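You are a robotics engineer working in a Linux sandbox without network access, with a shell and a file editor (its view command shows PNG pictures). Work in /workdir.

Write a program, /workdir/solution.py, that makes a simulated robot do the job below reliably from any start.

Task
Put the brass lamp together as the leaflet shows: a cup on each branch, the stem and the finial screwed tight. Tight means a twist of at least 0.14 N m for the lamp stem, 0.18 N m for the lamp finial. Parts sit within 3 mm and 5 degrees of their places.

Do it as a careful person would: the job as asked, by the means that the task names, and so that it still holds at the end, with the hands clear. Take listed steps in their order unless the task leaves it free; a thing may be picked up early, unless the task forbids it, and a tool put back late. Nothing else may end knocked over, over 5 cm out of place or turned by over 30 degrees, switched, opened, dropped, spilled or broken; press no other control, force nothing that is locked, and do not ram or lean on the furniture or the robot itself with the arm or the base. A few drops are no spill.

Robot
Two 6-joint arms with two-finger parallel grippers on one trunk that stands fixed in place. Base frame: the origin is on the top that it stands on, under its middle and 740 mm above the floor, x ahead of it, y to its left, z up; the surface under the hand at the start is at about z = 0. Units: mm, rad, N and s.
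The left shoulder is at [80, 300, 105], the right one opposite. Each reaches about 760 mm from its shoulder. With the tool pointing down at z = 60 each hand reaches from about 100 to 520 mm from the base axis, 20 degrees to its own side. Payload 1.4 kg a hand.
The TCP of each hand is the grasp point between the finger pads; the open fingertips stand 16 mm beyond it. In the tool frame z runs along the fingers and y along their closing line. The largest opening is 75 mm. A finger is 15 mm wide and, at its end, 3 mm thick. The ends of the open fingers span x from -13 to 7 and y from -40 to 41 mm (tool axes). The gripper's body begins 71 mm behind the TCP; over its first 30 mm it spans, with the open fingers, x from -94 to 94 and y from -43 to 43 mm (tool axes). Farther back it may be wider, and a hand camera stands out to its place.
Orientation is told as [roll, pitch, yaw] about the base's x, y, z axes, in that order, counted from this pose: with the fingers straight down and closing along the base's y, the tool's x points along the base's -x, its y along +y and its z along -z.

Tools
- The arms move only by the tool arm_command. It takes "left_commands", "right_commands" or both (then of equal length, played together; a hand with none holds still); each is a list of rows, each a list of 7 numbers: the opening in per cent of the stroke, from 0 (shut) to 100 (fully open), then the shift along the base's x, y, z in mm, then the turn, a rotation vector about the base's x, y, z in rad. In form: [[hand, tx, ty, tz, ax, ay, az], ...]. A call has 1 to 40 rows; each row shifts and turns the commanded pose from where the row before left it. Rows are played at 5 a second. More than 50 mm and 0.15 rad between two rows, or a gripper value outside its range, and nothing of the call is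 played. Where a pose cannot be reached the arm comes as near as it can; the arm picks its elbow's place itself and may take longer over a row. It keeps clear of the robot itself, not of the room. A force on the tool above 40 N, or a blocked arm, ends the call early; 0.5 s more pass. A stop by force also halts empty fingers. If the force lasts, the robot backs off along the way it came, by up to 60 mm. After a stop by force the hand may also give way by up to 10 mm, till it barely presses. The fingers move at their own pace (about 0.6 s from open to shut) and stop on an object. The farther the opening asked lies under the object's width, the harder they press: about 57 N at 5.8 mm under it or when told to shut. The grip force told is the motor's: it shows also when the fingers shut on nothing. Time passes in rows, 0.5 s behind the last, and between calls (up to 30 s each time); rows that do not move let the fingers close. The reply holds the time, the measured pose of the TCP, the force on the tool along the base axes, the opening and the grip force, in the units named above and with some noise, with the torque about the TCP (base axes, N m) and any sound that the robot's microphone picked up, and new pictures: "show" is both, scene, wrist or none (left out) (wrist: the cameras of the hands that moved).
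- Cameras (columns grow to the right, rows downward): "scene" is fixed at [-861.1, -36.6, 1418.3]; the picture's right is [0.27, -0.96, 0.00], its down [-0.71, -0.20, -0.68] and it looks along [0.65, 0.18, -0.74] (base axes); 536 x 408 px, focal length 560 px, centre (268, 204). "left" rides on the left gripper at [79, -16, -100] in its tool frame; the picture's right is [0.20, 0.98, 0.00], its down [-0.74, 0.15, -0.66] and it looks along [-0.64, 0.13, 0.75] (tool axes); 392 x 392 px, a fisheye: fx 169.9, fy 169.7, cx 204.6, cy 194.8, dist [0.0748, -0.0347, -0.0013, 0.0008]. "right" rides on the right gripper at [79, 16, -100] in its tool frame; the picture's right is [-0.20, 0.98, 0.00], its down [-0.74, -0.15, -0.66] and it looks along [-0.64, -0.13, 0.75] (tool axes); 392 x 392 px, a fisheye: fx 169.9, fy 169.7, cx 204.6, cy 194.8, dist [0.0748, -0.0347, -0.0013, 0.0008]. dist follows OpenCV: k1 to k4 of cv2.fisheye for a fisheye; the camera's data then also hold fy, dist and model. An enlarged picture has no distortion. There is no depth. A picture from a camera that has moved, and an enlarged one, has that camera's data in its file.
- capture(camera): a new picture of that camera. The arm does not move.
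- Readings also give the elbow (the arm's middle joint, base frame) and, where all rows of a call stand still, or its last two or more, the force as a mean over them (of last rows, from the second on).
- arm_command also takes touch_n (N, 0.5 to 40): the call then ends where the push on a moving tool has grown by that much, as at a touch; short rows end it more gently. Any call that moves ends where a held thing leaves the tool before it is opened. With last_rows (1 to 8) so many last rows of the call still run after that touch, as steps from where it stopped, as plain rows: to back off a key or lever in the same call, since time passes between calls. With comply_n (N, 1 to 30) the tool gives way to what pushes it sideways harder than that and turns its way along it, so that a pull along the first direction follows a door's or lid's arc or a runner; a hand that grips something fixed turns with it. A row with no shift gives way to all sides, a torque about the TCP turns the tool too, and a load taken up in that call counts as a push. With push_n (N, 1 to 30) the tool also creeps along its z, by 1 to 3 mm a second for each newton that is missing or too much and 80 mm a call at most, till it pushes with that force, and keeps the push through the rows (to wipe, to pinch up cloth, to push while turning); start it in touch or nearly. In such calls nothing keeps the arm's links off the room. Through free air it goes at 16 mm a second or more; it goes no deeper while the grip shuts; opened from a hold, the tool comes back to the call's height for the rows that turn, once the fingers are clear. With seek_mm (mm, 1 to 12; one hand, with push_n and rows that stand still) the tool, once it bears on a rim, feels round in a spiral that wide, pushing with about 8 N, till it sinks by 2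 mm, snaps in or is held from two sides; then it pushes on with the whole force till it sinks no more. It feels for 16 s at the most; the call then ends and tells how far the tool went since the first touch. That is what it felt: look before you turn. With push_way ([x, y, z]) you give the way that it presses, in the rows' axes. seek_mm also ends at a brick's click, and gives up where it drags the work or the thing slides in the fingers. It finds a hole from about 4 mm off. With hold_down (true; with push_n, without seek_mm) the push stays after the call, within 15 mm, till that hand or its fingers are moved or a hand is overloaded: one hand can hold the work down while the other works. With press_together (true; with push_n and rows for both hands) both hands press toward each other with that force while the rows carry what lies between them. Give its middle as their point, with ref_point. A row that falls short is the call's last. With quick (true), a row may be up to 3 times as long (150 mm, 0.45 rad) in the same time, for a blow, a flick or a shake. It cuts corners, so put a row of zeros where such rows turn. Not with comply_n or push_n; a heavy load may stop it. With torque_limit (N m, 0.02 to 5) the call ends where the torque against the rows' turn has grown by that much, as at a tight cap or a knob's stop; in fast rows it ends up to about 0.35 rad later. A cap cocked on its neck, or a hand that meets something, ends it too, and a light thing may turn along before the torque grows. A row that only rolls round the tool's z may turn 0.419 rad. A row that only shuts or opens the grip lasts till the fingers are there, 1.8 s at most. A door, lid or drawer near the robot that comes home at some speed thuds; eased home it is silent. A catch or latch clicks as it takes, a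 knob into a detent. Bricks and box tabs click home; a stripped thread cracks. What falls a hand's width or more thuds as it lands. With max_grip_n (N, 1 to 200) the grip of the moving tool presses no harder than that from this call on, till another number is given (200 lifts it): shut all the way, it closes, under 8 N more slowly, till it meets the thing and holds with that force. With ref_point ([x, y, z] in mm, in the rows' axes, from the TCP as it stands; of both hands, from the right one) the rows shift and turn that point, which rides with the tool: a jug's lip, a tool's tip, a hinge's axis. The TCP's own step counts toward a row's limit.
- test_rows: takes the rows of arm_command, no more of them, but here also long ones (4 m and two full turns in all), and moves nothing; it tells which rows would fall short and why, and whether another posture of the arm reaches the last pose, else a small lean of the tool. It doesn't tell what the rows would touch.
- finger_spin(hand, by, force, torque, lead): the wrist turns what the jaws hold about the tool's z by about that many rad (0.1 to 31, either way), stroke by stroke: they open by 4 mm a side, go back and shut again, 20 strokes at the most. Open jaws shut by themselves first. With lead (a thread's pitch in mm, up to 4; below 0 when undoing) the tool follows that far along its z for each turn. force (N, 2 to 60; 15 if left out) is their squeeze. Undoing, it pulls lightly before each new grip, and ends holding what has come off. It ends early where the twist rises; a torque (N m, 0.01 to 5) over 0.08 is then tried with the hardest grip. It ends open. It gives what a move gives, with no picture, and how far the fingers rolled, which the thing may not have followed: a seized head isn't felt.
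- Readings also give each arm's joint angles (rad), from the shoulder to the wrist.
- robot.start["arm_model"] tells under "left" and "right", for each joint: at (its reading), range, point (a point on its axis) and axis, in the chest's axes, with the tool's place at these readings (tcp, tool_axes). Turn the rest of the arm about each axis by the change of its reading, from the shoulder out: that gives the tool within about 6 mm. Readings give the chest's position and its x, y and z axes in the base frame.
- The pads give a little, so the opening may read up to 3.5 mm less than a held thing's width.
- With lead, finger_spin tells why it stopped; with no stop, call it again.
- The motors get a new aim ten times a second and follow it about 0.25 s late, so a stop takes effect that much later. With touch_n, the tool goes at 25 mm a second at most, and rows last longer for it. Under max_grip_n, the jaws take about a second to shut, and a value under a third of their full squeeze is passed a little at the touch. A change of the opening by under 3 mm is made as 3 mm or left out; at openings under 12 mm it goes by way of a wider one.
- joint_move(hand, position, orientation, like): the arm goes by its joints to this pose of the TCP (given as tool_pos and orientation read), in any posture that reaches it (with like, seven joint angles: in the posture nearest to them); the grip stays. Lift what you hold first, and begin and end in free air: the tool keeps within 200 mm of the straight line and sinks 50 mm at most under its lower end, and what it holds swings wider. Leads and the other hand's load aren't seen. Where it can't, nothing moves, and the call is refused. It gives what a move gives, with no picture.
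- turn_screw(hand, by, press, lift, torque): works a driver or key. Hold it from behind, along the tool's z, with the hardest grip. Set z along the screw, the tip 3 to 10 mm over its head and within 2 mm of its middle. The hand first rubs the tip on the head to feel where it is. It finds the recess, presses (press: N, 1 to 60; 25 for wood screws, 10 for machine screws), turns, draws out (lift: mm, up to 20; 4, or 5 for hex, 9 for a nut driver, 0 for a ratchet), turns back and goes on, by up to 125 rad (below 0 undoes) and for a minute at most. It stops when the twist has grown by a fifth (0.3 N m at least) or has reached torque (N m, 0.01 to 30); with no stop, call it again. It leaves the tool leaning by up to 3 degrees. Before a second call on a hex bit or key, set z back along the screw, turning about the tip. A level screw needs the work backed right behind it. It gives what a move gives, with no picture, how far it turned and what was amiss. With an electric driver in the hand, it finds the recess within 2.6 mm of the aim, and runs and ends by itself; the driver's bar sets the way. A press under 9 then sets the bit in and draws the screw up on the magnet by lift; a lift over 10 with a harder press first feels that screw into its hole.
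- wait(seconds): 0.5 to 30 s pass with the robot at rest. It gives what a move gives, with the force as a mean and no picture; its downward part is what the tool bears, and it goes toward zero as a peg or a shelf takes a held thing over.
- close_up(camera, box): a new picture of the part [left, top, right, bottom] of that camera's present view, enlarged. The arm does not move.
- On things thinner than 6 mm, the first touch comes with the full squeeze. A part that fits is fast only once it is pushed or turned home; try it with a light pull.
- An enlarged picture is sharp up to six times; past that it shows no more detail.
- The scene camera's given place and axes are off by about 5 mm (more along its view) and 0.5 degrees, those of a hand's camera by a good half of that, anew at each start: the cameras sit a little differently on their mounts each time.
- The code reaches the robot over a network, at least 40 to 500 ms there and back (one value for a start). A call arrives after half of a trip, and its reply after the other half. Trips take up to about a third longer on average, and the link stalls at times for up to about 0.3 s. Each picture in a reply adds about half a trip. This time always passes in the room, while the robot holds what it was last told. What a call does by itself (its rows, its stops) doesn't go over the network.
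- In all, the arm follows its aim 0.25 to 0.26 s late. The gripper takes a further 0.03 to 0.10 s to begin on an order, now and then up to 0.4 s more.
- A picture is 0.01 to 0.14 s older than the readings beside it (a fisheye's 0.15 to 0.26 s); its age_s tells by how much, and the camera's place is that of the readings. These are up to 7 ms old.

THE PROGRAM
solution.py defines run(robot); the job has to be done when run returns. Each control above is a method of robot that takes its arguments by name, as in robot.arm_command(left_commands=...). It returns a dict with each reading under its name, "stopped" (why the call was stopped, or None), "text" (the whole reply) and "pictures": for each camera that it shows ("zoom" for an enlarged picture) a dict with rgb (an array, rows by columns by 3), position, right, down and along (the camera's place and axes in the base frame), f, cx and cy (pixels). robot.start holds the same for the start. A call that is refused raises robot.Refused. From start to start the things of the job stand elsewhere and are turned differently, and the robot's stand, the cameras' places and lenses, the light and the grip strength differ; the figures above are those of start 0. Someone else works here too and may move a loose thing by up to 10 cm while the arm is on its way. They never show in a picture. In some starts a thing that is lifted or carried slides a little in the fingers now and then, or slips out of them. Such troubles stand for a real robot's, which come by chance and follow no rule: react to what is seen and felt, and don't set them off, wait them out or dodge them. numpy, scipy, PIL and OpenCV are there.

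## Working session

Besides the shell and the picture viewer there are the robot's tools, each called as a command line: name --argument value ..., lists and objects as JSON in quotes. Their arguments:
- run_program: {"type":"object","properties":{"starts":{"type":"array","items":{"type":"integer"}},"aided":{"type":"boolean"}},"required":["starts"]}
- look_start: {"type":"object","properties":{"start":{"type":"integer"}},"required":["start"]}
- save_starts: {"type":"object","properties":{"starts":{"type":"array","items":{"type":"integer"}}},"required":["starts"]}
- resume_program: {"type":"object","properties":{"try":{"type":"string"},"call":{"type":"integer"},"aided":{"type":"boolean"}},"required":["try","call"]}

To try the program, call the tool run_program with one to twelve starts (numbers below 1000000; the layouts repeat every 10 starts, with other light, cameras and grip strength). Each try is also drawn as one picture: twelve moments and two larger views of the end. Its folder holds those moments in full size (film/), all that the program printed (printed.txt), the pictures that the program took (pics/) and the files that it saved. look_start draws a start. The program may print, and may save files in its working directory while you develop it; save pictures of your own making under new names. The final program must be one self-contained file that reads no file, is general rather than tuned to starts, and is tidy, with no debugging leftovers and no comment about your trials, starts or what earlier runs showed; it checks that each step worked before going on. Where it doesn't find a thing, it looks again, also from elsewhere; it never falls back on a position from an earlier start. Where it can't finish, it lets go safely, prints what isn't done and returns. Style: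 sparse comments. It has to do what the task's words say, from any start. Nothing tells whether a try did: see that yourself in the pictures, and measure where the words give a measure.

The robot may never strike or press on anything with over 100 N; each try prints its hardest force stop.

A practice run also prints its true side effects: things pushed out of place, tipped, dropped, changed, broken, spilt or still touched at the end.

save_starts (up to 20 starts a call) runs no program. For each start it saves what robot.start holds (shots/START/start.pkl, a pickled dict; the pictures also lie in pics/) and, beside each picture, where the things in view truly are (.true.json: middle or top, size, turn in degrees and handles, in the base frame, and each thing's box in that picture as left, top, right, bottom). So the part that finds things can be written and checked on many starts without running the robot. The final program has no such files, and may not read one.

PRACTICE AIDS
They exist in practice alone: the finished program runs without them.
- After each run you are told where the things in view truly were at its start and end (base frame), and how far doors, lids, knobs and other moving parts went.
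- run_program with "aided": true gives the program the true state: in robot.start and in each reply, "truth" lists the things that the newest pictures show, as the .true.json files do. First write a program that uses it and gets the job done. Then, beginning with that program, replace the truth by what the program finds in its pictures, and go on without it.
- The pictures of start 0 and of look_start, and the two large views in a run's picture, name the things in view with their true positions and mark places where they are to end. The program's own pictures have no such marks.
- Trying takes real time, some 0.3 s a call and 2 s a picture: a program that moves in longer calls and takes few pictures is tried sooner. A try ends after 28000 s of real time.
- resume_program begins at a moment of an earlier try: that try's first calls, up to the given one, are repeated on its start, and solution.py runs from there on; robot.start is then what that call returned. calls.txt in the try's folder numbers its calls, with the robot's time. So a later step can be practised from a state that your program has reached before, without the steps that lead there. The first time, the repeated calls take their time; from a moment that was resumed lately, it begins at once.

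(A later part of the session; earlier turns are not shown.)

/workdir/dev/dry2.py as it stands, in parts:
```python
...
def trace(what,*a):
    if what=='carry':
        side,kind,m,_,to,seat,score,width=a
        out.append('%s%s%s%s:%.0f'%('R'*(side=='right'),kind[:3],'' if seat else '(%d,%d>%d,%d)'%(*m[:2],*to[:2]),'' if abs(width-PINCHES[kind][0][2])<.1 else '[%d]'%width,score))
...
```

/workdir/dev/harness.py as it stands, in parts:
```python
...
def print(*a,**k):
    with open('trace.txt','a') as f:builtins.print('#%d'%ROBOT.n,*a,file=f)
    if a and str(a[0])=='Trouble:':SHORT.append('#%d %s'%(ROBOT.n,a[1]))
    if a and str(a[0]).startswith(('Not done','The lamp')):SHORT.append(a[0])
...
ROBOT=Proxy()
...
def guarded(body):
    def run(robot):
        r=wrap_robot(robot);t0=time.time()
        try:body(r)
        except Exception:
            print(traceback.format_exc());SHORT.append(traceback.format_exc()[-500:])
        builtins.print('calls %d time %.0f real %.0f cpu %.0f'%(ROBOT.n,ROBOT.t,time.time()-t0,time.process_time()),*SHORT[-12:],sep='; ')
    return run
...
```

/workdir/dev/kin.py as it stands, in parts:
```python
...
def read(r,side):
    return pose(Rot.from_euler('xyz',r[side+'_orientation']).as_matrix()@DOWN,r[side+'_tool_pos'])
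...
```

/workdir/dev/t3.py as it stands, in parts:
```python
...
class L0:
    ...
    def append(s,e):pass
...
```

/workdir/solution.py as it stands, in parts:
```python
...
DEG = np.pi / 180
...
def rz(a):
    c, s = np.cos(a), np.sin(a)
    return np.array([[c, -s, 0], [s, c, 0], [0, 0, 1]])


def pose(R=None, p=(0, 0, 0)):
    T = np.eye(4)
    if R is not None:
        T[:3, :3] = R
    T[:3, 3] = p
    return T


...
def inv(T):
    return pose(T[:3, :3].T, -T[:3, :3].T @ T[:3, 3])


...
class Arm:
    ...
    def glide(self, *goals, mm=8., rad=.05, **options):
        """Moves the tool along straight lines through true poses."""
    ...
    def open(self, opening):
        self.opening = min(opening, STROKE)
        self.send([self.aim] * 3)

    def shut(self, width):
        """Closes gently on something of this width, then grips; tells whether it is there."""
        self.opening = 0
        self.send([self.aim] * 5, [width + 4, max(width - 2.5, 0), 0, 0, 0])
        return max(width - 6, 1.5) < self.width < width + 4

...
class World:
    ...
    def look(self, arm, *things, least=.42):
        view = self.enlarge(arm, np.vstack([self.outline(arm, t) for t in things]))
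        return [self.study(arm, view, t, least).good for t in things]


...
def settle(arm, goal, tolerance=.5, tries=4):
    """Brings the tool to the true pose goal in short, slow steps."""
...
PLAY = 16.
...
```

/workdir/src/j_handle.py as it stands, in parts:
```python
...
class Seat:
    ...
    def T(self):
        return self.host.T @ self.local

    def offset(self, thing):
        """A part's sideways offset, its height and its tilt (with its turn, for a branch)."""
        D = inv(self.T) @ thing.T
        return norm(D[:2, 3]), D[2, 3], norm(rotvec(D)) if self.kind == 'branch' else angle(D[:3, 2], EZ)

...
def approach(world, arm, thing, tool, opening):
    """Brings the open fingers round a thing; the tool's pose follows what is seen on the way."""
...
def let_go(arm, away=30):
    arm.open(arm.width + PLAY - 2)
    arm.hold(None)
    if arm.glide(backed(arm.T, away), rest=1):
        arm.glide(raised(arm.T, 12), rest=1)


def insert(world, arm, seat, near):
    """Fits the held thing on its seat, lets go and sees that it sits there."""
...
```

```bash
cd /workdir && cat dev/sol_full.py; cat dev/harness.py | head -150; grep -n "^def tighten" -A25 solution.py; grep -n "^def let_go" -A14 solution.py; grep -n "    def shut" -A14 solution.py
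```

```text
import sys;sys.path.insert(0,'/workdir/dev')
import harness as H
from harness import *
run=guarded(H.full)
import os
os.environ['OMP_NUM_THREADS']='1';os.environ['OPENBLAS_NUM_THREADS']='1'
exec(open('/workdir/dev/lib.py').read())
import traceback,builtins,sys
cv2.setNumThreads(1)
NAMES.update(rack='branch holder',can='furniture polish can');KINDS={v:k for k,v in NAMES.items()}
class JLog:
    n=0
    def __len__(s):return s.n
    def append(s,e):
        e['rgb']=cv2.imencode('.jpg',e['rgb'],[cv2.IMWRITE_JPEG_QUALITY,95])[1];e['call']=ROBOT.n;e['truth']=ROBOT.truth
        with open('log.pkl','ab') as f:pickle.dump(e,f)
        s.n+=1
LOG=JLog();VERB[0]=1
def print(*a,**k):
    with open('trace.txt','a') as f:builtins.print('#%d'%ROBOT.n,*a,file=f)
    if a and str(a[0])=='Trouble:':SHORT.append('#%d %s'%(ROBOT.n,a[1]))
    if a and str(a[0]).startswith(('Not done','The lamp')):SHORT.append(a[0])
SHORT=[]
class Proxy:
    def __init__(s):s.r=None;s.n=0;s.truth=None;s.t=0
    def __reduce__(s):return 'ROBOT'
    def __getattr__(s,k):
        v=getattr(s.r,k)
        if k in('start','Refused'):return v
        def f(**kw):
            r=v(**kw);s.n+=1;s.t=r.get('time',s.t)
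            if r.get('truth') is not None:s.truth=r['truth']
            if r.get('stopped'):print('   stopped:',r['stopped'])
            t=r.get('text','')
            for l in t.split('\n'):
                if 'sound' in l or 'hear' in l:print('   ',l)
            return r
        return f
ROBOT=Proxy()
def compare(w,truth,big=0):
    out=[];left=list(w.things)
    for t in truth:
        if t['name'] not in KINDS:continue
        k=KINDS[t['name']];c=np.array(t['centre'])
        near=sorted((x for x in left if x.kind==k),key=lambda x:norm(x.middle-c))
        if not near or norm(near[0].middle-c)>45:out.append('MISS %s%s'%(k,c.round()));continue
        left.remove(near[0]);d=near[0].middle-c
        if norm(d)>=big:out.append('%s %s t%.2f%s'%(k,d.round(),near[0].trust,'p'*near[0].propped))
    return out+['EXTRA %s%s t%.2f'%(x.kind,x.middle.round(),x.trust) for x in left]
def guarded(body):
    def run(robot):
        r=wrap_robot(robot);t0=time.time()
        try:body(r)
        except Exception:
            print(traceback.format_exc());SHORT.append(traceback.format_exc()[-500:])
        builtins.print('calls %d time %.0f real %.0f cpu %.0f'%(ROBOT.n,ROBOT.t,time.time()-t0,time.process_time()),*SHORT[-12:],sep='; ')
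    return run
_next,_clear,_run=next_step,clear_round_foot,run
WORLD=[None]
def snap(w):
    WORLD[0]=w
    pickle.dump(w,open('ck%d.pkl'%ROBOT.n,'wb'));print('--- checkpoint',ROBOT.n,'t=%.0f'%ROBOT.t,'cpu=%.0f'%time.process_time())
    if ROBOT.truth:
        first=not getattr(w,'shown',0);w.shown=1
        out=[x for x in compare(w,ROBOT.truth,0 if first else 5) if first or not x.startswith(('EXTRA','MISS can'))]
        if out:print('truth:',*out,sep='; ')
def next_step(w):snap(w);return _next(w)
def clear_round_foot(w):snap(w);return _clear(w)
def full(robot):_run(robot)
def resumed(folder,n,clear=False):
    def body(robot):
        ROBOT.n=n;w=pickle.load(open('/workdir/runs/%s/ck%d.pkl'%(folder,n),'rb'))
        if clear:keep_at(w,clear_round_foot,20)
        assemble(w)
        SHORT.append(str(lacking(w)))
    return guarded(body)
_trace=trace
PROBE=[0,27,.42]
def trace(what,*a):
    if what=='twist' and ROBOT.truth:
        r=ROBOT.r.capture(camera='scene');ROBOT.n+=1
        return _trace(what,*a,*['%s %s'%(t['name'][-4:],t.get('yaw')) for t in r.get('truth',[]) if KINDS.get(t['name']) in('foot','stem','finial')])
    if what!='tight':return _trace(what,*a)
    if not PROBE[0]:return
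    v=a[0];w,arm,thing,turned,seat,start=[v[k] for k in('world','arm','thing','turned','seat','start')]
    def turns():
        r=ROBOT.capture(camera='scene');return ' '.join('%s %s'%(t['name'][-4:],t.get('yaw')) for t in r.get('truth',[]) if KINDS.get(t['name']) in('foot','stem','finial','bowl','spacer','dish'))
    for rep in range(PROBE[0]):
        settle(arm,turned(0),.6,2);arm.shut(v['width']);print('probe',thing.kind,turns())
        for k in range(0,PROBE[1],4):
            st=arm.glide(turned(k*DEG),trust=0,rest=4)
            print('probe',k,round(-heading((inv(seat.T)@arm.T@inv(start))[:3,0])/DEG,1),arm.torque,arm.force,st,turns())
            if abs(arm.torque[2])>PROBE[2]:break
        arm.glide(arm.T,trust=0,rest=2);arm.open(v['opening']);print('probe open',turns())
        arm.glide(*[turned(a) for a in np.linspace(k*DEG,0,8)],mm=12,rad=.14,rest=1)
2510:def tighten(world, seat):
2511-    thing = seat.part
2512-    choices = [(stroke_grasp(world, arm, thing), arm) for arm in world.arms.values()]
2513-    (score, *grasp), arm = max(choices, key=lambda c: c[0][0] + 7 * c[1].calibrated)
2514-    if score == -np.inf:
2515-        raise Trouble(f'no hand can turn the {thing.kind}')
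2516-    if not prepare(world, arm):
2517-        screw(world, arm, thing, *grasp)
2518-        seat.done = True
2519-
2520-
2521-def regain(world, kind, seats):
2522-    """Looks for a missing part, on the table and on these empty seats."""
2523-    near = [seat for seat in seats if world.last_seen is not None and norm(seat.T[:2, 3] - world.last_seen[:2]) < 50]
2524-    found = any(found_on(world, seat) for seat in near) or search(world, [kind]) or any(found_on(world, seat) for seat in seats)
2525-    world.last_seen = None
2526-    if not found:
2527-        world.setbacks += 3
2528-        raise Trouble(f'a {kind} is not to be found')
2529-
2530-
2531-def next_step(world):
2532-    """Does the next thing that the lamp lacks; tells whether there was one."""
2533-    for kind in JOINTS:
2534-        seats = seats_of(world, kind)
2535-        empty = [seat for seat in seats if not seat.part]
1705:def let_go(arm, away=30):
1706-    arm.open(arm.width + PLAY - 2)
1707-    arm.hold(None)
1708-    if arm.glide(backed(arm.T, away), rest=1):
1709-        arm.glide(raised(arm.T, 12), rest=1)
1710-
1711-
1712-def insert(world, arm, seat, near):
1713-    """Fits the held thing on its seat, lets go and sees that it sits there."""
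1714-    thing, goal = arm.held, bring(world, arm, seat, near)
1715-    heights = [h for h in seat.depth - np.array([4, 8, 13, 24, 37, 50]) if h > seat.bite + 2] + [seat.bite]
1716-    for _ in range(2):
1717-        line_up(world, arm, seat, goal)
1718-        if all(work_down(arm, seat, goal, height) for height in heights):
1719-            break
925:    def shut(self, width):
926-        """Closes gently on something of this width, then grips; tells whether it is there."""
927-        self.opening = 0
928-        self.send([self.aim] * 5, [width + 4, max(width - 2.5, 0), 0, 0, 0])
929-        return max(width - 6, 1.5) < self.width < width + 4
930-
931-    def hold(self, thing):
932-        self.held, self.load, self.held_width = thing, MASS[thing.kind] if thing else 0., self.width
933-
934-    def pad_gap(self, T):
935-        """How far the held thing would be from the pads, were it at the pose T."""
936-        pads = apply(inv(T) @ self.T, [(0, side * self.width / 2, 7) for side in (-1, 1)])
937-        return TREES[self.held.kind].query(pads)[0].max()
938-
939-    def still_holds(self):
```

```bash
cd /workdir && cat > dev/sol_undo.py <<'E'
import sys;sys.path.insert(0,'/workdir/dev')
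import harness as H
from harness import *
_screw=H.screw
def yaws():
    r=ROBOT.capture(camera='scene')
    return {KINDS[t['name']]:t.get('yaw') for t in r.get('truth',[]) if KINDS.get(t['name']) in('foot','stem','finial')}
def undo(world,arm,thing,tool,width,arc):
    seat,opening=thing.seat,width+PLAY-2
    start=inv(seat.T)@tool
    turned=lambda a:seat.T@pose(rz(-a),(0,0,max(seat.offset(thing)[1],0)))@start
    torque=lambda:(arm.torque+np.cross(arm.T[:3,3]-seat.T[:3,3],arm.force)/1000)[2]
    a0=min(arc,60*DEG)
    approach(world,arm,thing,turned(a0),opening)
    settle(arm,turned(a0),.6,2)
    arm.shut(width)
    H.print('UNDO',thing.kind,'start',round(torque(),3),yaws())
    for a in np.arange(a0-2*DEG,0,-2*DEG):
        arm.glide(turned(a),trust=0,rest=2)
        H.print('UNDO',thing.kind,round((a0-a)/DEG),round(torque(),3),yaws())
    let_go(arm)
    world.look(None,thing,world.foot)
def screw(world,arm,thing,*g):
    _screw(world,arm,thing,*g)
    try:undo(world,arm,thing,*g)
    except Trouble as e:H.print('UNDO failed',e)
    _screw(world,arm,thing,*g)
H.screw=screw
run=guarded(H.full)
E
cp dev/sol_undo.py solution.py; python -c "
import solution" ; rm -f trace.txt; grep -n "trace(" src/j_handle.py | head; cat dev/lib.py | head -40
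```

```text
74:    trace('in hand', untwist(stop.grasps.G[g] @ thing.local) / [1, 1, 1, DEG, DEG, DEG], arm.width, arm.force)
140:    trace('lined up', np.round(seat.offset(thing), 2))
149:        trace('lowered', height, radius, np.round(seat.offset(arm.held), 2), arm.force, arm.torque)
182:    trace('placed', thing.kind, seen, np.round(seat.offset(thing), 2))
253:            trace('stroke', round(went / DEG), stopped, arm.torque, arm.width, np.round(seat.offset(thing), 2))
258:            trace('twist', round(went / DEG), twists[-1].round(2), arm.force, round(torque() - arm.torque[2], 3), thing.kind)
268:    trace('tight', locals())
import glob as _g
for _f in sorted(_g.glob('/workdir/src/[a-z]_*.py')):
    exec(compile(open(_f).read(),_f,'exec'))
np.set_printoptions(precision=2,suppress=True,linewidth=200)
def draw(view,items,s=2,others=(),crop=False):
    im=cv2.resize(view.rgb,None,fx=s,fy=s,interpolation=cv2.INTER_CUBIC);U=[]
    for shape,T,*col in items:
        p,m,c,_=visible_edges(view,shape,T,others)
        if not len(p):continue
        u=(view.project(apply(T,p))+.5)*s-.5;U.append(u)
        for (x,y),k in zip(u,c): cv2.circle(im,(int(x*16),int(y*16)),14,col[0] if col else (0,255,255) if k else (0,90,255),-1,cv2.LINE_AA,4)
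    if crop and U:
        U=np.vstack(U);a=np.maximum(U.min(0).astype(int)-15,0);b=U.max(0).astype(int)+15;im=im[a[1]:b[1],a[0]:b[0]].copy()
    return im
NAMES={'foot':'lamp foot','branch':'lamp branch','cup':'oil cup','dish':'drip dish','spacer':'ball spacer','bowl':'oil bowl','stem':'lamp stem','finial':'lamp finial'}
def true_poses(n,t):
    y=t['yaw']*DEG;tl=t['tilt']*DEG;c=np.array(t['centre']);sh=SHAPES[n]
    if n in('stem','finial'): Rs=[rz(y+k*np.pi/2)@ry(tl) for k in range(4)]
    elif n=='branch' and t['tilt']>60: Rs=[rz(y+a)@rx(s*np.pi/2) for s in(1,-1) for a in (0,np.pi)]
    elif n=='branch': Rs=[rz(y)@ry(tl)]
    elif n=='foot': Rs=[rz(y+k*12*DEG) for k in range(6)]
    else: Rs=[rz(y)]
    return [pose(R,c-R@sh.middle) for R in Rs]
import time,pickle
LOG=[];VERB=[1]
def trace(what,*a):
    if what=='study':
        w,arm,view,thing,prior,f=a
        d=untwist(inv(prior)@f.T)
        if VERB[0] or not f.good or f.surprise>4:print(' [%d] %s sees %s q%.2f n%d s%.1f'%(len(LOG),arm.side if arm else 'scene',thing.kind,f.quality,f.count,f.surprise),'' if f.good else 'BAD',d[:3].round(1),(d[3:]/DEG).round(1))
        cam=(arm or w).camera
        LOG.append(dict(rgb=view.rgb,f=view.f,centre=view.centre,dist=view.dist,kind=thing.kind,prior=prior,T=f.T,q=f.quality,cam=cam.T,told=view.T,info=f.info,side=arm.side if arm else 'scene',
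            others=[(next(k for k,s in SHAPES.items() if s is o) if isinstance(o,Shape) else o.balls,S) for o,S in w.blockers(cam,thing)]))
    elif what=='identify':
        w,arm,view,fits=a
        if VERB[0] or not fits or fits[0][0]<.75:print(' [%d] identify'%len(LOG),*(apply((arm or w).camera.T@fits[0][1].T,SHAPES[fits[0][3]].middle).round() if fits else []),*['%s%d%s %.2f(q%.2f s%.2f)'%(f[3],f[4],'p'*f[6],f[0],f[1].quality,f[2]) for f in fits[:3]])
        f=fits[0] if fits else None
        LOG.append(dict(rgb=view.rgb,f=view.f,centre=view.centre,dist=view.dist,kind=f and f[3],T=f and f[1].T,q=f[0] if f else 0,cam=(arm or w).camera.T,told=view.T,side=arm.side if arm else 'scene',others=[]))
    else: print(what,*a)
def logview(e):
```

run_program --starts '[210,211,213,214,216,217,218,219]' --aided true

```text
start 210: the program ran to its end; ended at 1976 s after 1462 calls; force stops 0; side effects: none; picture: runs/051_start210/film.png
truly, at the start (base frame, mm): lamp foot middle [308.0, 136.0, 60.0], turned -49.0 degrees; lamp branch middle [548.0, 587.0, 21.0], turned 178.0 degrees; oil cup middle [133.0, 213.0, 16.0], turned 168.0 degrees; lamp branch middle [466.0, 520.0, 21.0], turned 7.0 degrees; oil cup middle [82.0, 129.0, 16.0], turned 149.0 degrees; lamp branch middle [743.0, 301.0, 21.0], turned -32.0 degrees; oil cup middle [1.0, 158.0, 16.0], turned 125.0 degrees; lamp branch middle [493.0, 162.0, 21.0], turned 145.0 degrees; oil cup middle [268.0, 323.0, 16.0], turned 103.0 degrees; lamp branch middle [406.0, 261.0, 21.0], turned -14.0 degrees; oil cup middle [216.0, 4.0, 16.0], turned 156.0 degrees; drip dish middle [253.0, -74.0, 5.0], turned -59.0 degrees; ball spacer middle [619.0, 288.0, 11.0], turned -93.0 degrees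; oil bowl middle [100.0, -123.0, 11.0], turned 107.0 degrees; lamp stem middle [326.0, -46.0, 15.0], turned -147.0 degrees; lamp finial middle [668.0, 524.0, 13.0], turned -32.0 degrees
truly, at the end (base frame, mm): lamp foot middle [308.0, 136.0, 60.0], turned -49.0 degrees; lamp branch middle [302.0, 206.0, 112.0], turned 95.0 degrees; oil cup middle [299.0, 243.0, 138.0], turned -93.0 degrees; lamp branch middle [271.0, 76.0, 112.0], turned -121.0 degrees; oil cup middle [253.0, 44.0, 138.0], turned 133.0 degrees; lamp branch middle [353.0, 83.0, 112.0], turned -49.0 degrees; oil cup middle [203.0, 160.0, 138.0], turned 154.0 degrees; lamp branch middle [239.0, 152.0, 112.0], turned 167.0 degrees; oil cup middle [407.0, 177.0, 138.0], turned 64.0 degrees; lamp branch middle [373.0, 163.0, 112.0], turned 23.0 degrees; oil cup middle [378.0, 54.0, 138.0], turned 96.0 degrees; drip dish middle [308.0, 137.0, 189.0], turned -34.0 degrees; ball spacer middle [309.0, 136.0, 205.0], turned 25.0 degrees; oil bowl middle [308.0, 136.0, 227.0], turned 168.0 degrees; lamp stem middle [308.0, 136.0, 179.0], turned 143.0 degrees; lamp finial middle [308.0, 136.0, 267.0], turned 85.0 degrees
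calls 1462 time 1972 real 1855 cpu 127; #255 stopped in row 5 (left hand): the held thing left the tool; the commanded pose is now the measured one; #824 stopped in row 4 (left hand): the held thing left the tool; the commanded pose is now the measured one; #1028 the finial cannot be set down as it is held; #1064 cannot see where the finial goes; The lamp is assembled.

start 211: the program ran to its end; ended at 1876 s after 1302 calls; force stops 0; side effects: none; picture: runs/051_start211/film.png
truly, at the start (base frame, mm): lamp foot middle [394.0, 198.0, 60.0], turned 35.0 degrees; lamp branch middle [422.0, 603.0, 21.0], turned 58.0 degrees; oil cup middle [-80.0, 120.0, 16.0], turned -152.0 degrees; lamp branch middle [532.0, 228.0, 21.0], turned 132.0 degrees; oil cup middle [207.0, 312.0, 16.0], turned 102.0 degrees; lamp branch middle [293.0, 430.0, 21.0], turned -180.0 degrees; oil cup middle [84.0, -128.0, 16.0], turned 40.0 degrees; lamp branch middle [497.0, 686.0, 21.0], turned -22.0 degrees; oil cup middle [223.0, 172.0, 16.0], turned 141.0 degrees; lamp branch middle [690.0, 283.0, 21.0], turned -50.0 degrees; oil cup middle [76.0, 159.0, 16.0], turned 65.0 degrees; drip dish middle [146.0, 224.0, 5.0], turned -121.0 degrees; ball spacer middle [351.0, 328.0, 11.0], turned -4.0 degrees; oil bowl middle [255.0, -11.0, 11.0], turned -112.0 degrees; lamp stem middle [431.0, 76.0, 14.0], turned 42.0 degrees; lamp finial middle [674.0, 535.0, 13.0], turned -148.0 degrees
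truly, at the end (base frame, mm): lamp foot middle [394.0, 198.0, 60.0], turned 35.0 degrees; lamp branch middle [452.0, 238.0, 112.0], turned 35.0 degrees; oil cup middle [287.0, 200.0, 138.0], turned -47.0 degrees; lamp branch middle [324.0, 199.0, 112.0], turned 179.0 degrees; oil cup middle [483.0, 259.0, 138.0], turned 58.0 degrees; lamp branch middle [374.0, 265.0, 112.0], turned 107.0 degrees; oil cup middle [363.0, 300.0, 138.0], turned 129.0 degrees; lamp branch middle [371.0, 131.0, 112.0], turned -109.0 degrees; oil cup middle [480.0, 132.0, 138.0], turned 114.0 degrees; lamp branch middle [450.0, 155.0, 112.0], turned -37.0 degrees; oil cup middle [358.0, 96.0, 138.0], turned -134.0 degrees; drip dish middle [394.0, 198.0, 189.0], turned -95.0 degrees; ball spacer middle [395.0, 198.0, 205.0], turned 19.0 degrees; oil bowl middle [395.0, 198.0, 227.0], turned -75.0 degrees; lamp stem middle [394.0, 198.0, 179.0], turned 134.0 degrees; lamp finial middle [394.0, 198.0, 267.0], turned 75.0 degrees
calls 1302 time 1871 real 1795 cpu 109; #710 stopped in row 5 (left hand): the held thing left the tool; the commanded pose is now the measured one; #744 the dish is not where it was; The lamp is assembled.

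start 213: the program ran to its end; ended at 2009 s after 1370 calls; force stops 0; side effects: none; picture: runs/051_start213/film.png
truly, at the start (base frame, mm): lamp foot middle [437.0, 208.0, 60.0], turned 131.0 degrees; lamp branch middle [435.0, 518.0, 21.0], turned -107.0 degrees; oil cup middle [127.0, 80.0, 16.0], turned -47.0 degrees; lamp branch middle [772.0, 394.0, 21.0], turned 146.0 degrees; oil cup middle [429.0, 6.0, 16.0], turned 128.0 degrees; lamp branch middle [740.0, 250.0, 21.0], turned 91.0 degrees; oil cup middle [30.0, 126.0, 16.0], turned 13.0 degrees; lamp branch middle [332.0, 267.0, 21.0], turned -144.0 degrees; oil cup middle [183.0, 136.0, 16.0], turned 63.0 degrees; lamp branch middle [595.0, 280.0, 9.0], turned -167.0 degrees; oil cup middle [239.0, 94.0, 16.0], turned -44.0 degrees; drip dish middle [127.0, -117.0, 5.0], turned -103.0 degrees; ball spacer middle [386.0, 370.0, 11.0], turned -149.0 degrees; oil bowl middle [258.0, -171.0, 11.0], turned 148.0 degrees; lamp stem middle [337.0, 135.0, 14.0], turned -45.0 degrees; lamp finial middle [586.0, 121.0, 13.0], turned -58.0 degrees
truly, at the end (base frame, mm): lamp foot middle [437.0, 208.0, 60.0], turned 131.0 degrees; lamp branch middle [372.0, 181.0, 112.0], turned -157.0 degrees; oil cup middle [493.0, 301.0, 138.0], turned 99.0 degrees; lamp branch middle [391.0, 262.0, 112.0], turned 131.0 degrees; oil cup middle [367.0, 289.0, 138.0], turned 162.0 degrees; lamp branch middle [473.0, 269.0, 112.0], turned 59.0 degrees; oil cup middle [447.0, 101.0, 138.0], turned 59.0 degrees; lamp branch middle [443.0, 138.0, 112.0], turned -85.0 degrees; oil cup middle [339.0, 166.0, 138.0], turned 46.0 degrees; lamp branch middle [506.0, 193.0, 112.0], turned -13.0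 degrees; oil cup middle [542.0, 184.0, 138.0], turned -14.0 degrees; drip dish middle [436.0, 209.0, 189.0], turned -34.0 degrees; ball spacer middle [437.0, 208.0, 205.0], turned -129.0 degrees; oil bowl middle [437.0, 209.0, 227.0], turned -163.0 degrees; lamp stem middle [437.0, 208.0, 179.0], turned 149.0 degrees; lamp finial middle [437.0, 208.0, 267.0], turned -11.0 degrees
calls 1370 time 2004 real 1779 cpu 108; #105 the branch cannot be set down as it is held; #116 the branch cannot be set down as it is held; #401 the cup is not where it was; #879 stopped in row 6 (left hand): the held thing left the tool; the commanded pose is now the measured one; #988 stopped in row 6 (left hand): the held thing left the tool; the commanded pose is now the measured one; #1027 stopped in row 1 (left hand): the arm was blocked (forearm on something outside); the commanded pose is now the measured one; The lamp is assembled.

start 214: the program ran to its end; ended at 1745 s after 1331 calls; force stops 0; side effects: none; picture: runs/051_start214/film.png
truly, at the start (base frame, mm): lamp foot middle [410.0, 156.0, 60.0], turned -135.0 degrees; lamp branch middle [761.0, 364.0, 21.0], turned 141.0 degrees; oil cup middle [268.0, 168.0, 16.0], turned -120.0 degrees; lamp branch middle [662.0, 557.0, 21.0], turned 123.0 degrees; oil cup middle [200.0, -144.0, 16.0], turned -149.0 degrees; lamp branch middle [519.0, 485.0, 21.0], turned -35.0 degrees; oil cup middle [207.0, 235.0, 16.0], turned -72.0 degrees; lamp branch middle [564.0, 154.0, 21.0], turned -42.0 degrees; oil cup middle [490.0, 37.0, 16.0], turned -65.0 degrees; lamp branch middle [252.0, 334.0, 21.0], turned -14.0 degrees; oil cup middle [251.0, -1.0, 16.0], turned 158.0 degrees; drip dish middle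 [338.0, 256.0, 5.0], turned -28.0 degrees; ball spacer middle [420.0, 487.0, 11.0], turned 59.0 degrees; oil bowl middle [321.0, -226.0, 11.0], turned 125.0 degrees; lamp stem middle [482.0, 243.0, 16.0], turned 113.0 degrees; lamp finial middle [663.0, 269.0, 13.0], turned 142.0 degrees
truly, at the end (base frame, mm): lamp foot middle [410.0, 156.0, 60.0], turned -135.0 degrees; lamp branch middle [360.0, 106.0, 112.0], turned -135.0 degrees; oil cup middle [517.0, 172.0, 138.0], turned -169.0 degrees; lamp branch middle [422.0, 225.0, 112.0], turned 81.0 degrees; oil cup middle [459.0, 60.0, 138.0], turned -108.0 degrees; lamp branch middle [480.0, 166.0, 112.0], turned 9.0 degrees; oil cup middle [333.0, 80.0, 138.0], turned -123.0 degrees; lamp branch middle [442.0, 93.0, 112.0], turned -63.0 degrees; oil cup middle [428.0, 261.0, 138.0], turned -18.0 degrees; lamp branch middle [347.0, 188.0, 112.0], turned 153.0 degrees; oil cup middle [315.0, 205.0, 138.0], turned -167.0 degrees; drip dish middle [410.0, 155.0, 189.0], turned 51.0 degrees; ball spacer middle [411.0, 155.0, 205.0], turned 2.0 degrees; oil bowl middle [411.0, 155.0, 227.0], turned 167.0 degrees; lamp stem middle [410.0, 156.0, 179.0], turned 158.0 degrees; lamp finial middle [410.0, 156.0, 267.0], turned 62.0 degrees
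calls 1331 time 1742 real 1683 cpu 111; The lamp is assembled.

start 216: the program ran to its end; ended at 1468 s after 1279 calls; force stops 0; side effects: none; picture: runs/051_start216/film.png
truly, at the start (base frame, mm): lamp foot middle [330.0, 50.0, 60.0], turned -90.0 degrees; lamp branch middle [240.0, 342.0, 29.0], turned 172.0 degrees; oil cup middle [144.0, -121.0, 16.0], turned -124.0 degrees; lamp branch middle [137.0, 202.0, 21.0], turned -143.0 degrees; oil cup middle [169.0, 40.0, 16.0], turned 6.0 degrees; lamp branch middle [447.0, 286.0, 21.0], turned 63.0 degrees; oil cup middle [428.0, -344.0, 16.0], turned 90.0 degrees; lamp branch middle [231.0, 150.0, 21.0], turned 90.0 degrees; oil cup middle [369.0, -140.0, 16.0], turned -160.0 degrees; lamp branch middle [484.0, 5.0, 21.0], turned 133.0 degrees; oil cup middle [306.0, -223.0, 16.0], turned -156.0 degrees; drip dish middle [463.0, 93.0, 5.0], turned -134.0 degrees; ball spacer middle [473.0, 411.0, 11.0], turned 76.0 degrees; oil bowl middle [537.0, -231.0, 11.0], turned -99.0 degrees; lamp stem middle [304.0, 486.0, 14.0], turned 135.0 degrees; lamp finial middle [455.0, 179.0, 13.0], turned 93.0 degrees
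truly, at the end (base frame, mm): lamp foot middle [330.0, 50.0, 60.0], turned -90.0 degrees; lamp branch middle [372.0, 107.0, 112.0], turned 54.0 degrees; oil cup middle [266.0, 137.0, 138.0], turned -77.0 degrees; lamp branch middle [397.0, 28.0, 112.0], turned -18.0 degrees; oil cup middle [394.0, 136.0, 138.0], turned -102.0 degrees; lamp branch middle [330.0, -20.0, 112.0], turned -90.0 degrees; oil cup middle [227.0, 17.0, 138.0], turned 159.0 degrees; lamp branch middle [289.0, 107.0, 112.0], turned 126.0 degrees; oil cup middle [432.0, 17.0, 138.0], turned -164.0 degrees; lamp branch middle [263.0, 29.0, 112.0], turned -162.0 degrees; oil cup middle [330.0, -58.0, 138.0], turned -150.0 degrees; drip dish middle [331.0, 50.0, 189.0], turned -103.0 degrees; ball spacer middle [330.0, 49.0, 205.0], turned 11.0 degrees; oil bowl middle [330.0, 49.0, 227.0], turned -62.0 degrees; lamp stem middle [330.0, 50.0, 179.0], turned 145.0 degrees; lamp finial middle [330.0, 50.0, 267.0], turned 16.0 degrees
calls 1279 time 1468 real 1410 cpu 99; #88 the branch has moved; #106 stopped in row 8 (left hand): the held thing left the tool; the commanded pose is now the measured one; #434 stopped in row 5 (left hand): the held thing left the tool; the commanded pose is now the measured one; The lamp is assembled.

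start 217: the program ran to its end; ended at 1403 s after 1280 calls; force stops 0; side effects: none; picture: runs/051_start217/film.png
truly, at the start (base frame, mm): lamp foot middle [339.0, 156.0, 60.0], turned -135.0 degrees; lamp branch middle [565.0, 420.0, 33.0], turned -157.0 degrees; oil cup middle [297.0, 270.0, 16.0], turned -46.0 degrees; lamp branch middle [306.0, 468.0, 21.0], turned 16.0 degrees; oil cup middle [109.0, -62.0, 16.0], turned -65.0 degrees; lamp branch middle [707.0, 249.0, 21.0], turned -53.0 degrees; oil cup middle [124.0, 173.0, 16.0], turned 162.0 degrees; lamp branch middle [210.0, 234.0, 21.0], turned 98.0 degrees; oil cup middle [397.0, 1.0, 16.0], turned -178.0 degrees; lamp branch middle [563.0, 190.0, 21.0], turned 98.0 degrees; oil cup middle [154.0, 20.0, 16.0], turned -54.0 degrees; drip dish middle [288.0, -65.0, 5.0], turned 128.0 degrees; ball spacer middle [479.0, 132.0, 11.0], turned -94.0 degrees; oil bowl middle [308.0, -226.0, 11.0], turned 46.0 degrees; lamp stem middle [586.0, 306.0, 14.0], turned 11.0 degrees; lamp finial middle [445.0, 217.0, 13.0], turned 102.0 degrees
truly, at the end (base frame, mm): lamp foot middle [339.0, 156.0, 60.0], turned -135.0 degrees; lamp branch middle [277.0, 188.0, 112.0], turned 153.0 degrees; oil cup middle [446.0, 171.0, 138.0], turned -33.0 degrees; lamp branch middle [409.0, 166.0, 112.0], turned 9.0 degrees; oil cup middle [244.0, 205.0, 138.0], turned -7.0 degrees; lamp branch middle [370.0, 93.0, 112.0], turned -63.0 degrees; oil cup middle [263.0, 80.0, 138.0], turned 139.0 degrees; lamp branch middle [289.0, 106.0, 112.0], turned -135.0 degrees; oil cup middle [356.0, 261.0, 138.0], turned 89.0 degrees; lamp branch middle [350.0, 225.0, 112.0], turned 81.0 degrees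; oil cup middle [387.0, 60.0, 138.0], turned -23.0 degrees; drip dish middle [338.0, 156.0, 189.0], turned 156.0 degrees; ball spacer middle [339.0, 156.0, 205.0], turned -9.0 degrees; oil bowl middle [340.0, 155.0, 227.0], turned 87.0 degrees; lamp stem middle [339.0, 156.0, 179.0], turned 160.0 degrees; lamp finial middle [339.0, 156.0, 267.0], turned 25.0 degrees
calls 1280 time 1403 real 1391 cpu 101; #124 the branch has moved; The lamp is assembled.

start 218: the program ran to its end; ended at 2052 s after 1380 calls; force stops 0; side effects: none; picture: runs/051_start218/film.png
truly, at the start (base frame, mm): lamp foot middle [344.0, 216.0, 60.0], turned 137.0 degrees; lamp branch middle [652.0, 345.0, 21.0], turned 66.0 degrees; oil cup middle [192.0, 261.0, 16.0], turned -113.0 degrees; lamp branch middle [373.0, 353.0, 21.0], turned 132.0 degrees; oil cup middle [-34.0, 148.0, 16.0], turned -26.0 degrees; lamp branch middle [449.0, 302.0, 21.0], turned 39.0 degrees; oil cup middle [140.0, -12.0, 16.0], turned 55.0 degrees; lamp branch middle [615.0, 607.0, 21.0], turned -64.0 degrees; oil cup middle [162.0, 131.0, 16.0], turned 170.0 degrees; lamp branch middle [180.0, 377.0, 21.0], turned 114.0 degrees; oil cup middle [197.0, -104.0, 16.0], turned -78.0 degrees; drip dish middle [518.0, 270.0, 5.0], turned 71.0 degrees; ball spacer middle [281.0, 307.0, 11.0], turned -102.0 degrees; oil bowl middle [276.0, 57.0, 11.0], turned 51.0 degrees; lamp stem middle [386.0, 38.0, 14.0], turned -122.0 degrees; lamp finial middle [274.0, 435.0, 13.0], turned -2.0 degrees
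truly, at the end (base frame, mm): lamp foot middle [344.0, 217.0, 60.0], turned 136.0 degrees; lamp branch middle [374.0, 280.0, 112.0], turned 64.0 degrees; oil cup middle [391.0, 314.0, 138.0], turned -35.0 degrees; lamp branch middle [282.0, 183.0, 112.0], turned -152.0 degrees; oil cup middle [364.0, 111.0, 138.0], turned 32.0 degrees; lamp branch middle [414.0, 207.0, 112.0], turned -8.0 degrees; oil cup middle [250.0, 165.0, 138.0], turned 90.0 degrees; lamp branch middle [357.0, 147.0, 112.0], turned -80.0 degrees; oil cup middle [451.0, 203.0, 138.0], turned -113.0 degrees; lamp branch middle [293.0, 265.0, 112.0], turned 136.0 degrees; oil cup middle [266.0, 290.0, 138.0], turned 2.0 degrees; drip dish middle [344.0, 216.0, 189.0], turned 84.0 degrees; ball spacer middle [344.0, 216.0, 205.0], turned -167.0 degrees; oil bowl middle [345.0, 216.0, 227.0], turned 78.0 degrees; lamp stem middle [344.0, 217.0, 179.0], turned 168.0 degrees; lamp finial middle [344.0, 217.0, 267.0], turned 28.0 degrees
calls 1380 time 2052 real 1808 cpu 98; The lamp is assembled.

start 219: the program ran to its end; ended at 1495 s after 1297 calls; force stops 0; side effects: none; picture: runs/051_start219/film.png
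truly, at the start (base frame, mm): lamp foot middle [365.0, 209.0, 60.0], turned 38.0 degrees; lamp branch middle [599.0, 278.0, 21.0], turned 52.0 degrees; oil cup middle [398.0, 79.0, 16.0], turned -53.0 degrees; lamp branch middle [648.0, 492.0, 21.0], turned 140.0 degrees; oil cup middle [22.0, -115.0, 16.0], turned 21.0 degrees; lamp branch middle [306.0, 396.0, 21.0], turned -46.0 degrees; lamp branch middle [212.0, 341.0, 21.0], turned -41.0 degrees; oil cup middle [219.0, -12.0, 16.0], turned 123.0 degrees; lamp branch middle [713.0, 387.0, 21.0], turned 32.0 degrees; oil cup middle [-11.0, 129.0, 16.0], turned -47.0 degrees; drip dish middle [530.0, 165.0, 5.0], turned 82.0 degrees; ball spacer middle [340.0, 12.0, 11.0], turned 65.0 degrees; oil bowl middle [295.0, -229.0, 11.0], turned -124.0 degrees; lamp stem middle [214.0, 208.0, 14.0], turned 144.0 degrees; lamp finial middle [624.0, 208.0, 13.0], turned 129.0 degrees; branch holder middle [488.0, 389.0, 13.0], turned -135.0 degrees
truly, at the end (base frame, mm): lamp foot middle [364.0, 209.0, 60.0], turned 38.0 degrees; lamp branch middle [423.0, 170.0, 112.0], turned -34.0 degrees; oil cup middle [328.0, 310.0, 138.0], turned -149.0 degrees; lamp branch middle [341.0, 276.0, 112.0], turned 110.0 degrees; oil cup middle [335.0, 106.0, 138.0], turned 29.0 degrees; lamp branch middle [294.0, 207.0, 112.0], turned -178.0 degrees; oil cup middle [257.0, 206.0, 138.0], turned 53.0 degrees; lamp branch middle [345.0, 142.0, 112.0], turned -106.0 degrees; oil cup middle [449.0, 276.0, 138.0], turned -176.0 degrees; lamp branch middle [420.0, 253.0, 112.0], turned 38.0 degrees; oil cup middle [452.0, 149.0, 138.0], turned 21.0 degrees; drip dish middle [365.0, 209.0, 189.0], turned 137.0 degrees; ball spacer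 middle [365.0, 209.0, 205.0], turned 90.0 degrees; oil bowl middle [364.0, 210.0, 227.0], turned -84.0 degrees; lamp stem middle [364.0, 209.0, 179.0], turned 165.0 degrees; lamp finial middle [364.0, 209.0, 267.0], turned 30.0 degrees
calls 1297 time 1494 real 1440 cpu 89; The lamp is assembled.
```

```bash
cd /workdir && cp dev/built_3.py solution.py && python - <<'E'
import re,glob,ast
for f in sorted(glob.glob('runs/051_*/trace.txt')):
    L=open(f).read().split('\n')
    print(f[5:17])
    tw={'stem':[],'finial':[]};done=set()
    rows={'stem':[],'finial':[]}
    for l in L:
        m=re.match(r'#\d+ twist (\d+) (\S+) .*? (stem|finial) ',l+' ')
        if m and not rows[m[3]]:tw[m[3]].append(float(m[2]))
        m=re.match(r'#\d+ UNDO (stem|finial) (\S+) (\S+) (\{.*\})',l)
        if m:rows[m[1]].append((float(m[3]),ast.literal_eval(m[4])))
        if 'UNDO failed' in l:print(l)
    for k in rows:
        R=rows[k]
        if not R:continue
        y0=R[0][1].get(k)
        print('  ',k,'tight last',tw[k][-4:],'n',len(tw[k]))
        print('     undo',' '.join('%.2f/%s'%(t,'?' if y.get(k) is None or y0 is None else '%.0f'%((y[k]-y0+180)%360-180)) for t,y in R[:22]))
E
grep -n -B25 -A6 "forearm on something" runs/051_start213/trace.txt | cut -c1-220
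```

```text
051_start210
   stem tight last [0.21, 0.21, 0.36, 0.34] n 4
     undo -0.00/0 -0.25/1 -0.19/3 -0.23/5 -0.25/7 -0.17/8 -0.24/10 -0.23/12 -0.15/14 -0.17/15 -0.15/17 -0.18/19 -0.05/21 -0.07/23 -0.03/25 0.00/27 -0.01/29 -0.04/31 -0.07/33 -0.01/34 -0.06/37 -0.01/39
   finial tight last [0.26, 0.28, 0.26, 0.28] n 11
     undo -0.11/0 -0.14/2 -0.11/4 -0.13/6 -0.15/8 -0.12/10 -0.11/12 -0.10/14 -0.11/16 -0.14/18 -0.12/20 -0.08/22 -0.10/24 -0.08/26 -0.08/28 -0.11/30 -0.08/33 -0.06/35 -0.10/37 -0.08/39 -0.08/41 -0.11/43
051_start211
   stem tight last [0.2, 0.2, 0.36, 0.42] n 4
     undo 0.02/0 -0.24/0 -0.26/2 -0.24/4 -0.25/6 -0.22/7 -0.19/10 -0.13/11 -0.14/13 -0.19/16 -0.09/17 -0.08/19 -0.08/21 -0.05/23 -0.05/25 -0.08/27 -0.04/29 -0.05/31 -0.02/33 -0.03/35 -0.08/37 -0.04/39
   finial tight last [0.23, 0.3, 0.25, 0.33] n 13
     undo -0.07/0 -0.15/1 -0.14/4 -0.16/5 -0.19/7 -0.11/10 -0.13/11 -0.13/14 -0.08/16 -0.09/18 -0.11/20 -0.09/22 -0.05/24 -0.05/26 -0.07/29 -0.12/31 -0.05/33 -0.09/35 -0.08/37 -0.08/39 -0.05/41 -0.05/43
051_start213
   stem tight last [0.17, 0.26, 0.48, 0.4] n 4
     undo -0.02/0 -0.29/1 -0.27/3 -0.30/5 -0.28/8 -0.25/10 -0.22/12 -0.13/14 -0.17/16 -0.15/17 -0.17/19 -0.16/21 -0.10/24 -0.11/26 -0.04/29 -0.09/31 -0.10/33 -0.08/35 -0.08/37 -0.06/39 -0.10/41 -0.08/43
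   finial tight last [0.17, 0.28, 0.27, 0.28] n 10
     undo 0.06/0 -0.07/0 -0.12/0 -0.14/0 -0.16/1 -0.14/3 -0.10/5 -0.15/6 -0.13/8 -0.11/11 -0.11/12 -0.14/14 -0.09/16 -0.13/18 -0.10/20 -0.08/22 -0.10/24 -0.08/26 -0.07/28 -0.04/30 -0.04/32 -0.10/34
051_start214
   stem tight last [0.09, 0.2, 0.37, 0.45] n 4
     undo 0.10/0 -0.10/0 0.01/0 -0.05/0 -0.22/1 -0.26/2 -0.25/4 -0.09/6 -0.25/7 -0.24/10 -0.18/11 -0.19/13 -0.17/15 -0.11/17 -0.16/19 -0.08/21 -0.11/23 -0.07/25 -0.05/27 -0.06/30 -0.07/32 -0.05/34
   finial tight last [0.22, 0.34, 0.29, 0.29] n 17
     undo -0.08/0 -0.14/1 -0.09/3 -0.15/5 -0.19/7 -0.13/9 -0.11/11 -0.08/13 -0.11/15 -0.14/17 -0.11/19 -0.11/21 -0.09/23 -0.11/25 -0.07/27 -0.06/30 -0.03/32 -0.05/34 -0.07/36 -0.06/38 -0.08/40 -0.08/42
051_start216
   stem tight last [0.18, 0.17, 0.37, 0.46] n 4
     undo 0.05/0 -0.23/1 -0.24/2 -0.24/4 -0.27/6 -0.21/8 -0.22/10 -0.21/12 -0.19/14 -0.18/16 -0.19/18 -0.14/20 -0.13/22 -0.11/25 -0.06/27 -0.04/29 -0.08/31 -0.04/33 -0.09/35 -0.08/37 -0.10/39 -0.04/41
   finial tight last [0.24, 0.3, 0.35, 0.32] n 10
     undo -0.05/0 -0.13/1 -0.17/4 -0.14/5 -0.16/7 -0.14/10 -0.14/12 -0.13/14 -0.16/16 -0.15/18 -0.07/20 -0.12/22 -0.11/25 -0.08/27 -0.10/29 -0.09/31 -0.06/34 -0.07/36 -0.06/38 -0.03/40 -0.02/42 -0.05/44
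051_start217
   stem tight last [0.56, 0.68] n 2
     undo -0.06/0 -0.28/2 -0.28/3 -0.25/5 -0.30/7 -0.22/9 -0.18/11 -0.23/13 -0.18/15 -0.17/17 -0.17/19 -0.13/21 -0.15/24 -0.09/25 -0.11/28 -0.06/30 -0.06/32 -0.06/34 -0.06/36 -0.07/38 -0.06/40 -0.09/42
   finial tight last [0.2, 0.27, 0.32, 0.34] n 12
     undo -0.04/0 -0.13/2 -0.15/4 -0.10/6 -0.19/8 -0.14/10 -0.14/12 -0.11/14 -0.12/16 -0.12/18 -0.09/20 -0.13/22 -0.04/25 -0.03/26 -0.12/29 -0.08/31 -0.06/33 -0.09/35 -0.08/37 -0.06/39 -0.05/41 -0.09/44
051_start218
   stem tight last [0.24, 0.18, 0.32, 0.51] n 4
     undo -0.05/0 -0.26/1 -0.21/3 -0.30/5 -0.25/6 -0.20/9 -0.21/10 -0.20/13 -0.14/14 -0.11/16 -0.15/18 -0.10/20 -0.12/22 -0.06/24 -0.06/27 -0.08/29 -0.07/31 -0.08/33 -0.02/35 -0.08/37 -0.02/39 -0.03/41
   finial tight last [0.27, 0.2, 0.16, 0.19] n 20
     undo -0.01/0 -0.15/1 -0.15/3 -0.11/5 -0.16/7 -0.13/9 -0.11/11 -0.10/13 -0.15/15 -0.07/17 -0.09/20 -0.09/21 -0.10/23 -0.10/26 -0.09/28 -0.09/30 -0.04/32 -0.02/34 -0.07/37 -0.02/38 -0.09/41 -0.08/43
051_start219
   stem tight last [0.43, 0.45] n 2
     undo 0.04/0 -0.27/1 -0.27/3 -0.15/5 -0.12/7 -0.25/8 -0.17/10 -0.15/12 -0.18/14 -0.16/15 -0.09/17 -0.16/19 -0.09/21 -0.07/24 -0.07/26 -0.05/28 -0.04/30 -0.12/32 -0.02/33 -0.08/35 -0.04/37 0.02/39
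   finial tight last [0.3, 0.26, 0.25, 0.31] n 12
     undo 0.12/0 -0.12/1 -0.14/2 -0.12/4 -0.15/6 -0.13/9 -0.13/10 -0.14/12 -0.13/14 -0.14/16 -0.06/18 -0.10/20 -0.04/22 -0.11/24 -0.12/26 -0.04/28 -0.02/30 0.01/32 -0.06/34 -0.11/36 -0.08/38 -0.09/40
714-#994 audit cup [367. 290. 139.] True [0.64 0.78 0.02]
715-#995  [442] scene sees cup q0.71 n214 s1.3  [-3.1  1.2  6.8] [-0.2  0.3  0. ]
716-#995 audit cup [543. 187. 138.] True [0.52 0.2  0.01]
717-#996  [443] scene sees cup q0.00 n0 s0.0 BAD [0. 0. 0.] [0. 0. 0.]
718-#999  [444] left sees cup q0.72 n243 s2.8  [-0.3 -2.4  1.2] [-0.1 -0.1 -0.2]
719-#999 audit cup [448. 102. 138.] True [0.03 0.73 0.  ]
720-#1000  [445] scene sees cup q0.65 n209 s1.1  [1.3 1.5 6.4] [-0.2 -0.2  0. ]
721-#1000 audit cup [340. 167. 138.] True [0.9 1.2 0. ]
722-#1001  [446] scene sees cup q0.65 n209 s0.8  [-1.4  0.7  4.6] [-0.1  0.1  0. ]
723-#1001 audit cup [492. 303. 139.] True [0.34 1.22 0.  ]
724-#1001 --- checkpoint 1001 t=1419 cpu=94
725-#1001 truth: MISS finial[590. 122.  12.] can [-20.  16.  -0.] t0.62
726-#1006  [447] identify 585.0 131.0 19.0 spacer1 0.19(q0.30 s0.28) spacer1 0.19(q0.30 s0.27) spacer1 0.18(q0.32 s0.28)
727-#1006  [448] identify 583.0 127.0 25.0 finial0p 0.39(q0.40 s0.32) finial0p 0.39(q0.39 s0.32) finial0p 0.38(q0.39 s0.30)
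728-#1015  [449] identify 592.0 126.0 12.0 finial1 0.68(q0.61 s0.59) finial0 0.32(q0.49 s0.36) finial0 0.31(q0.48 s0.36)
729-#1015  [450] left sees finial q0.59 n83 s0.4  [-0.  -0.2  0.3] [0.3 0.1 0. ]
730-#1016 --- checkpoint 1016 t=1432 cpu=98
731-#1016 truth: can [-20.  16.  -0.] t0.62
732-#1016 scores [[21.0]]
733-#1016 carry left finial [591. 126.  12.] to [438. 210. 238.] True 20.6 26.0
734-#1019  [451] left sees finial q0.62 n154 s3.1  [-1.2  2.   2.3] [-0.1  0.6  0.1]
735-#1021  [452] left sees finial q0.69 n137 s3.9  [-0.1 -1.5 -1.1] [-0.3  0.2 -0. ]
736-#1021  [453] left sees finial q0.70 n138 s1.4  [-0.1 -1.6 -1.2] [-0.3  0.3 -0.1]
737-#1023  [454] left sees finial q0.73 n133 s1.0  [-0.2  0.3  0.1] [ 0.   0.2 -0. ]
738-#1025  [455] left sees finial q0.72 n131 s2.0  [ 0.5 -0.4 -0.6] [-0.1  0.1 -0. ]
739:#1027    stopped: stopped in row 1 (left hand): the arm was blocked (forearm on something outside); the commanded pose is now the measured one
740:#1027 Trouble: stopped in row 1 (left hand): the arm was blocked (forearm on something outside); the commanded pose is now the measured one
741-#1029 --- checkpoint 1029 t=1455 cpu=99
742-#1029 scores [[16.0]]
743-#1029 carry left finial [591. 124.  12.] to [438. 210. 238.] True 16.5 26.0
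744-#1032  [456] left sees finial q0.60 n153 s1.6  [0.  1.1 0.7] [0.3 0.1 0. ]
745-#1034  [457] left sees finial q0.64 n152 s6.4  [ 0.  -1.7 -2.2] [-0.2  0.1  0. ]
746-#1034  [458] left sees finial q0.65 n152 s0.9  [-0.7 -1.7 -2.3] [-0.2  0.7 -0. ]
```

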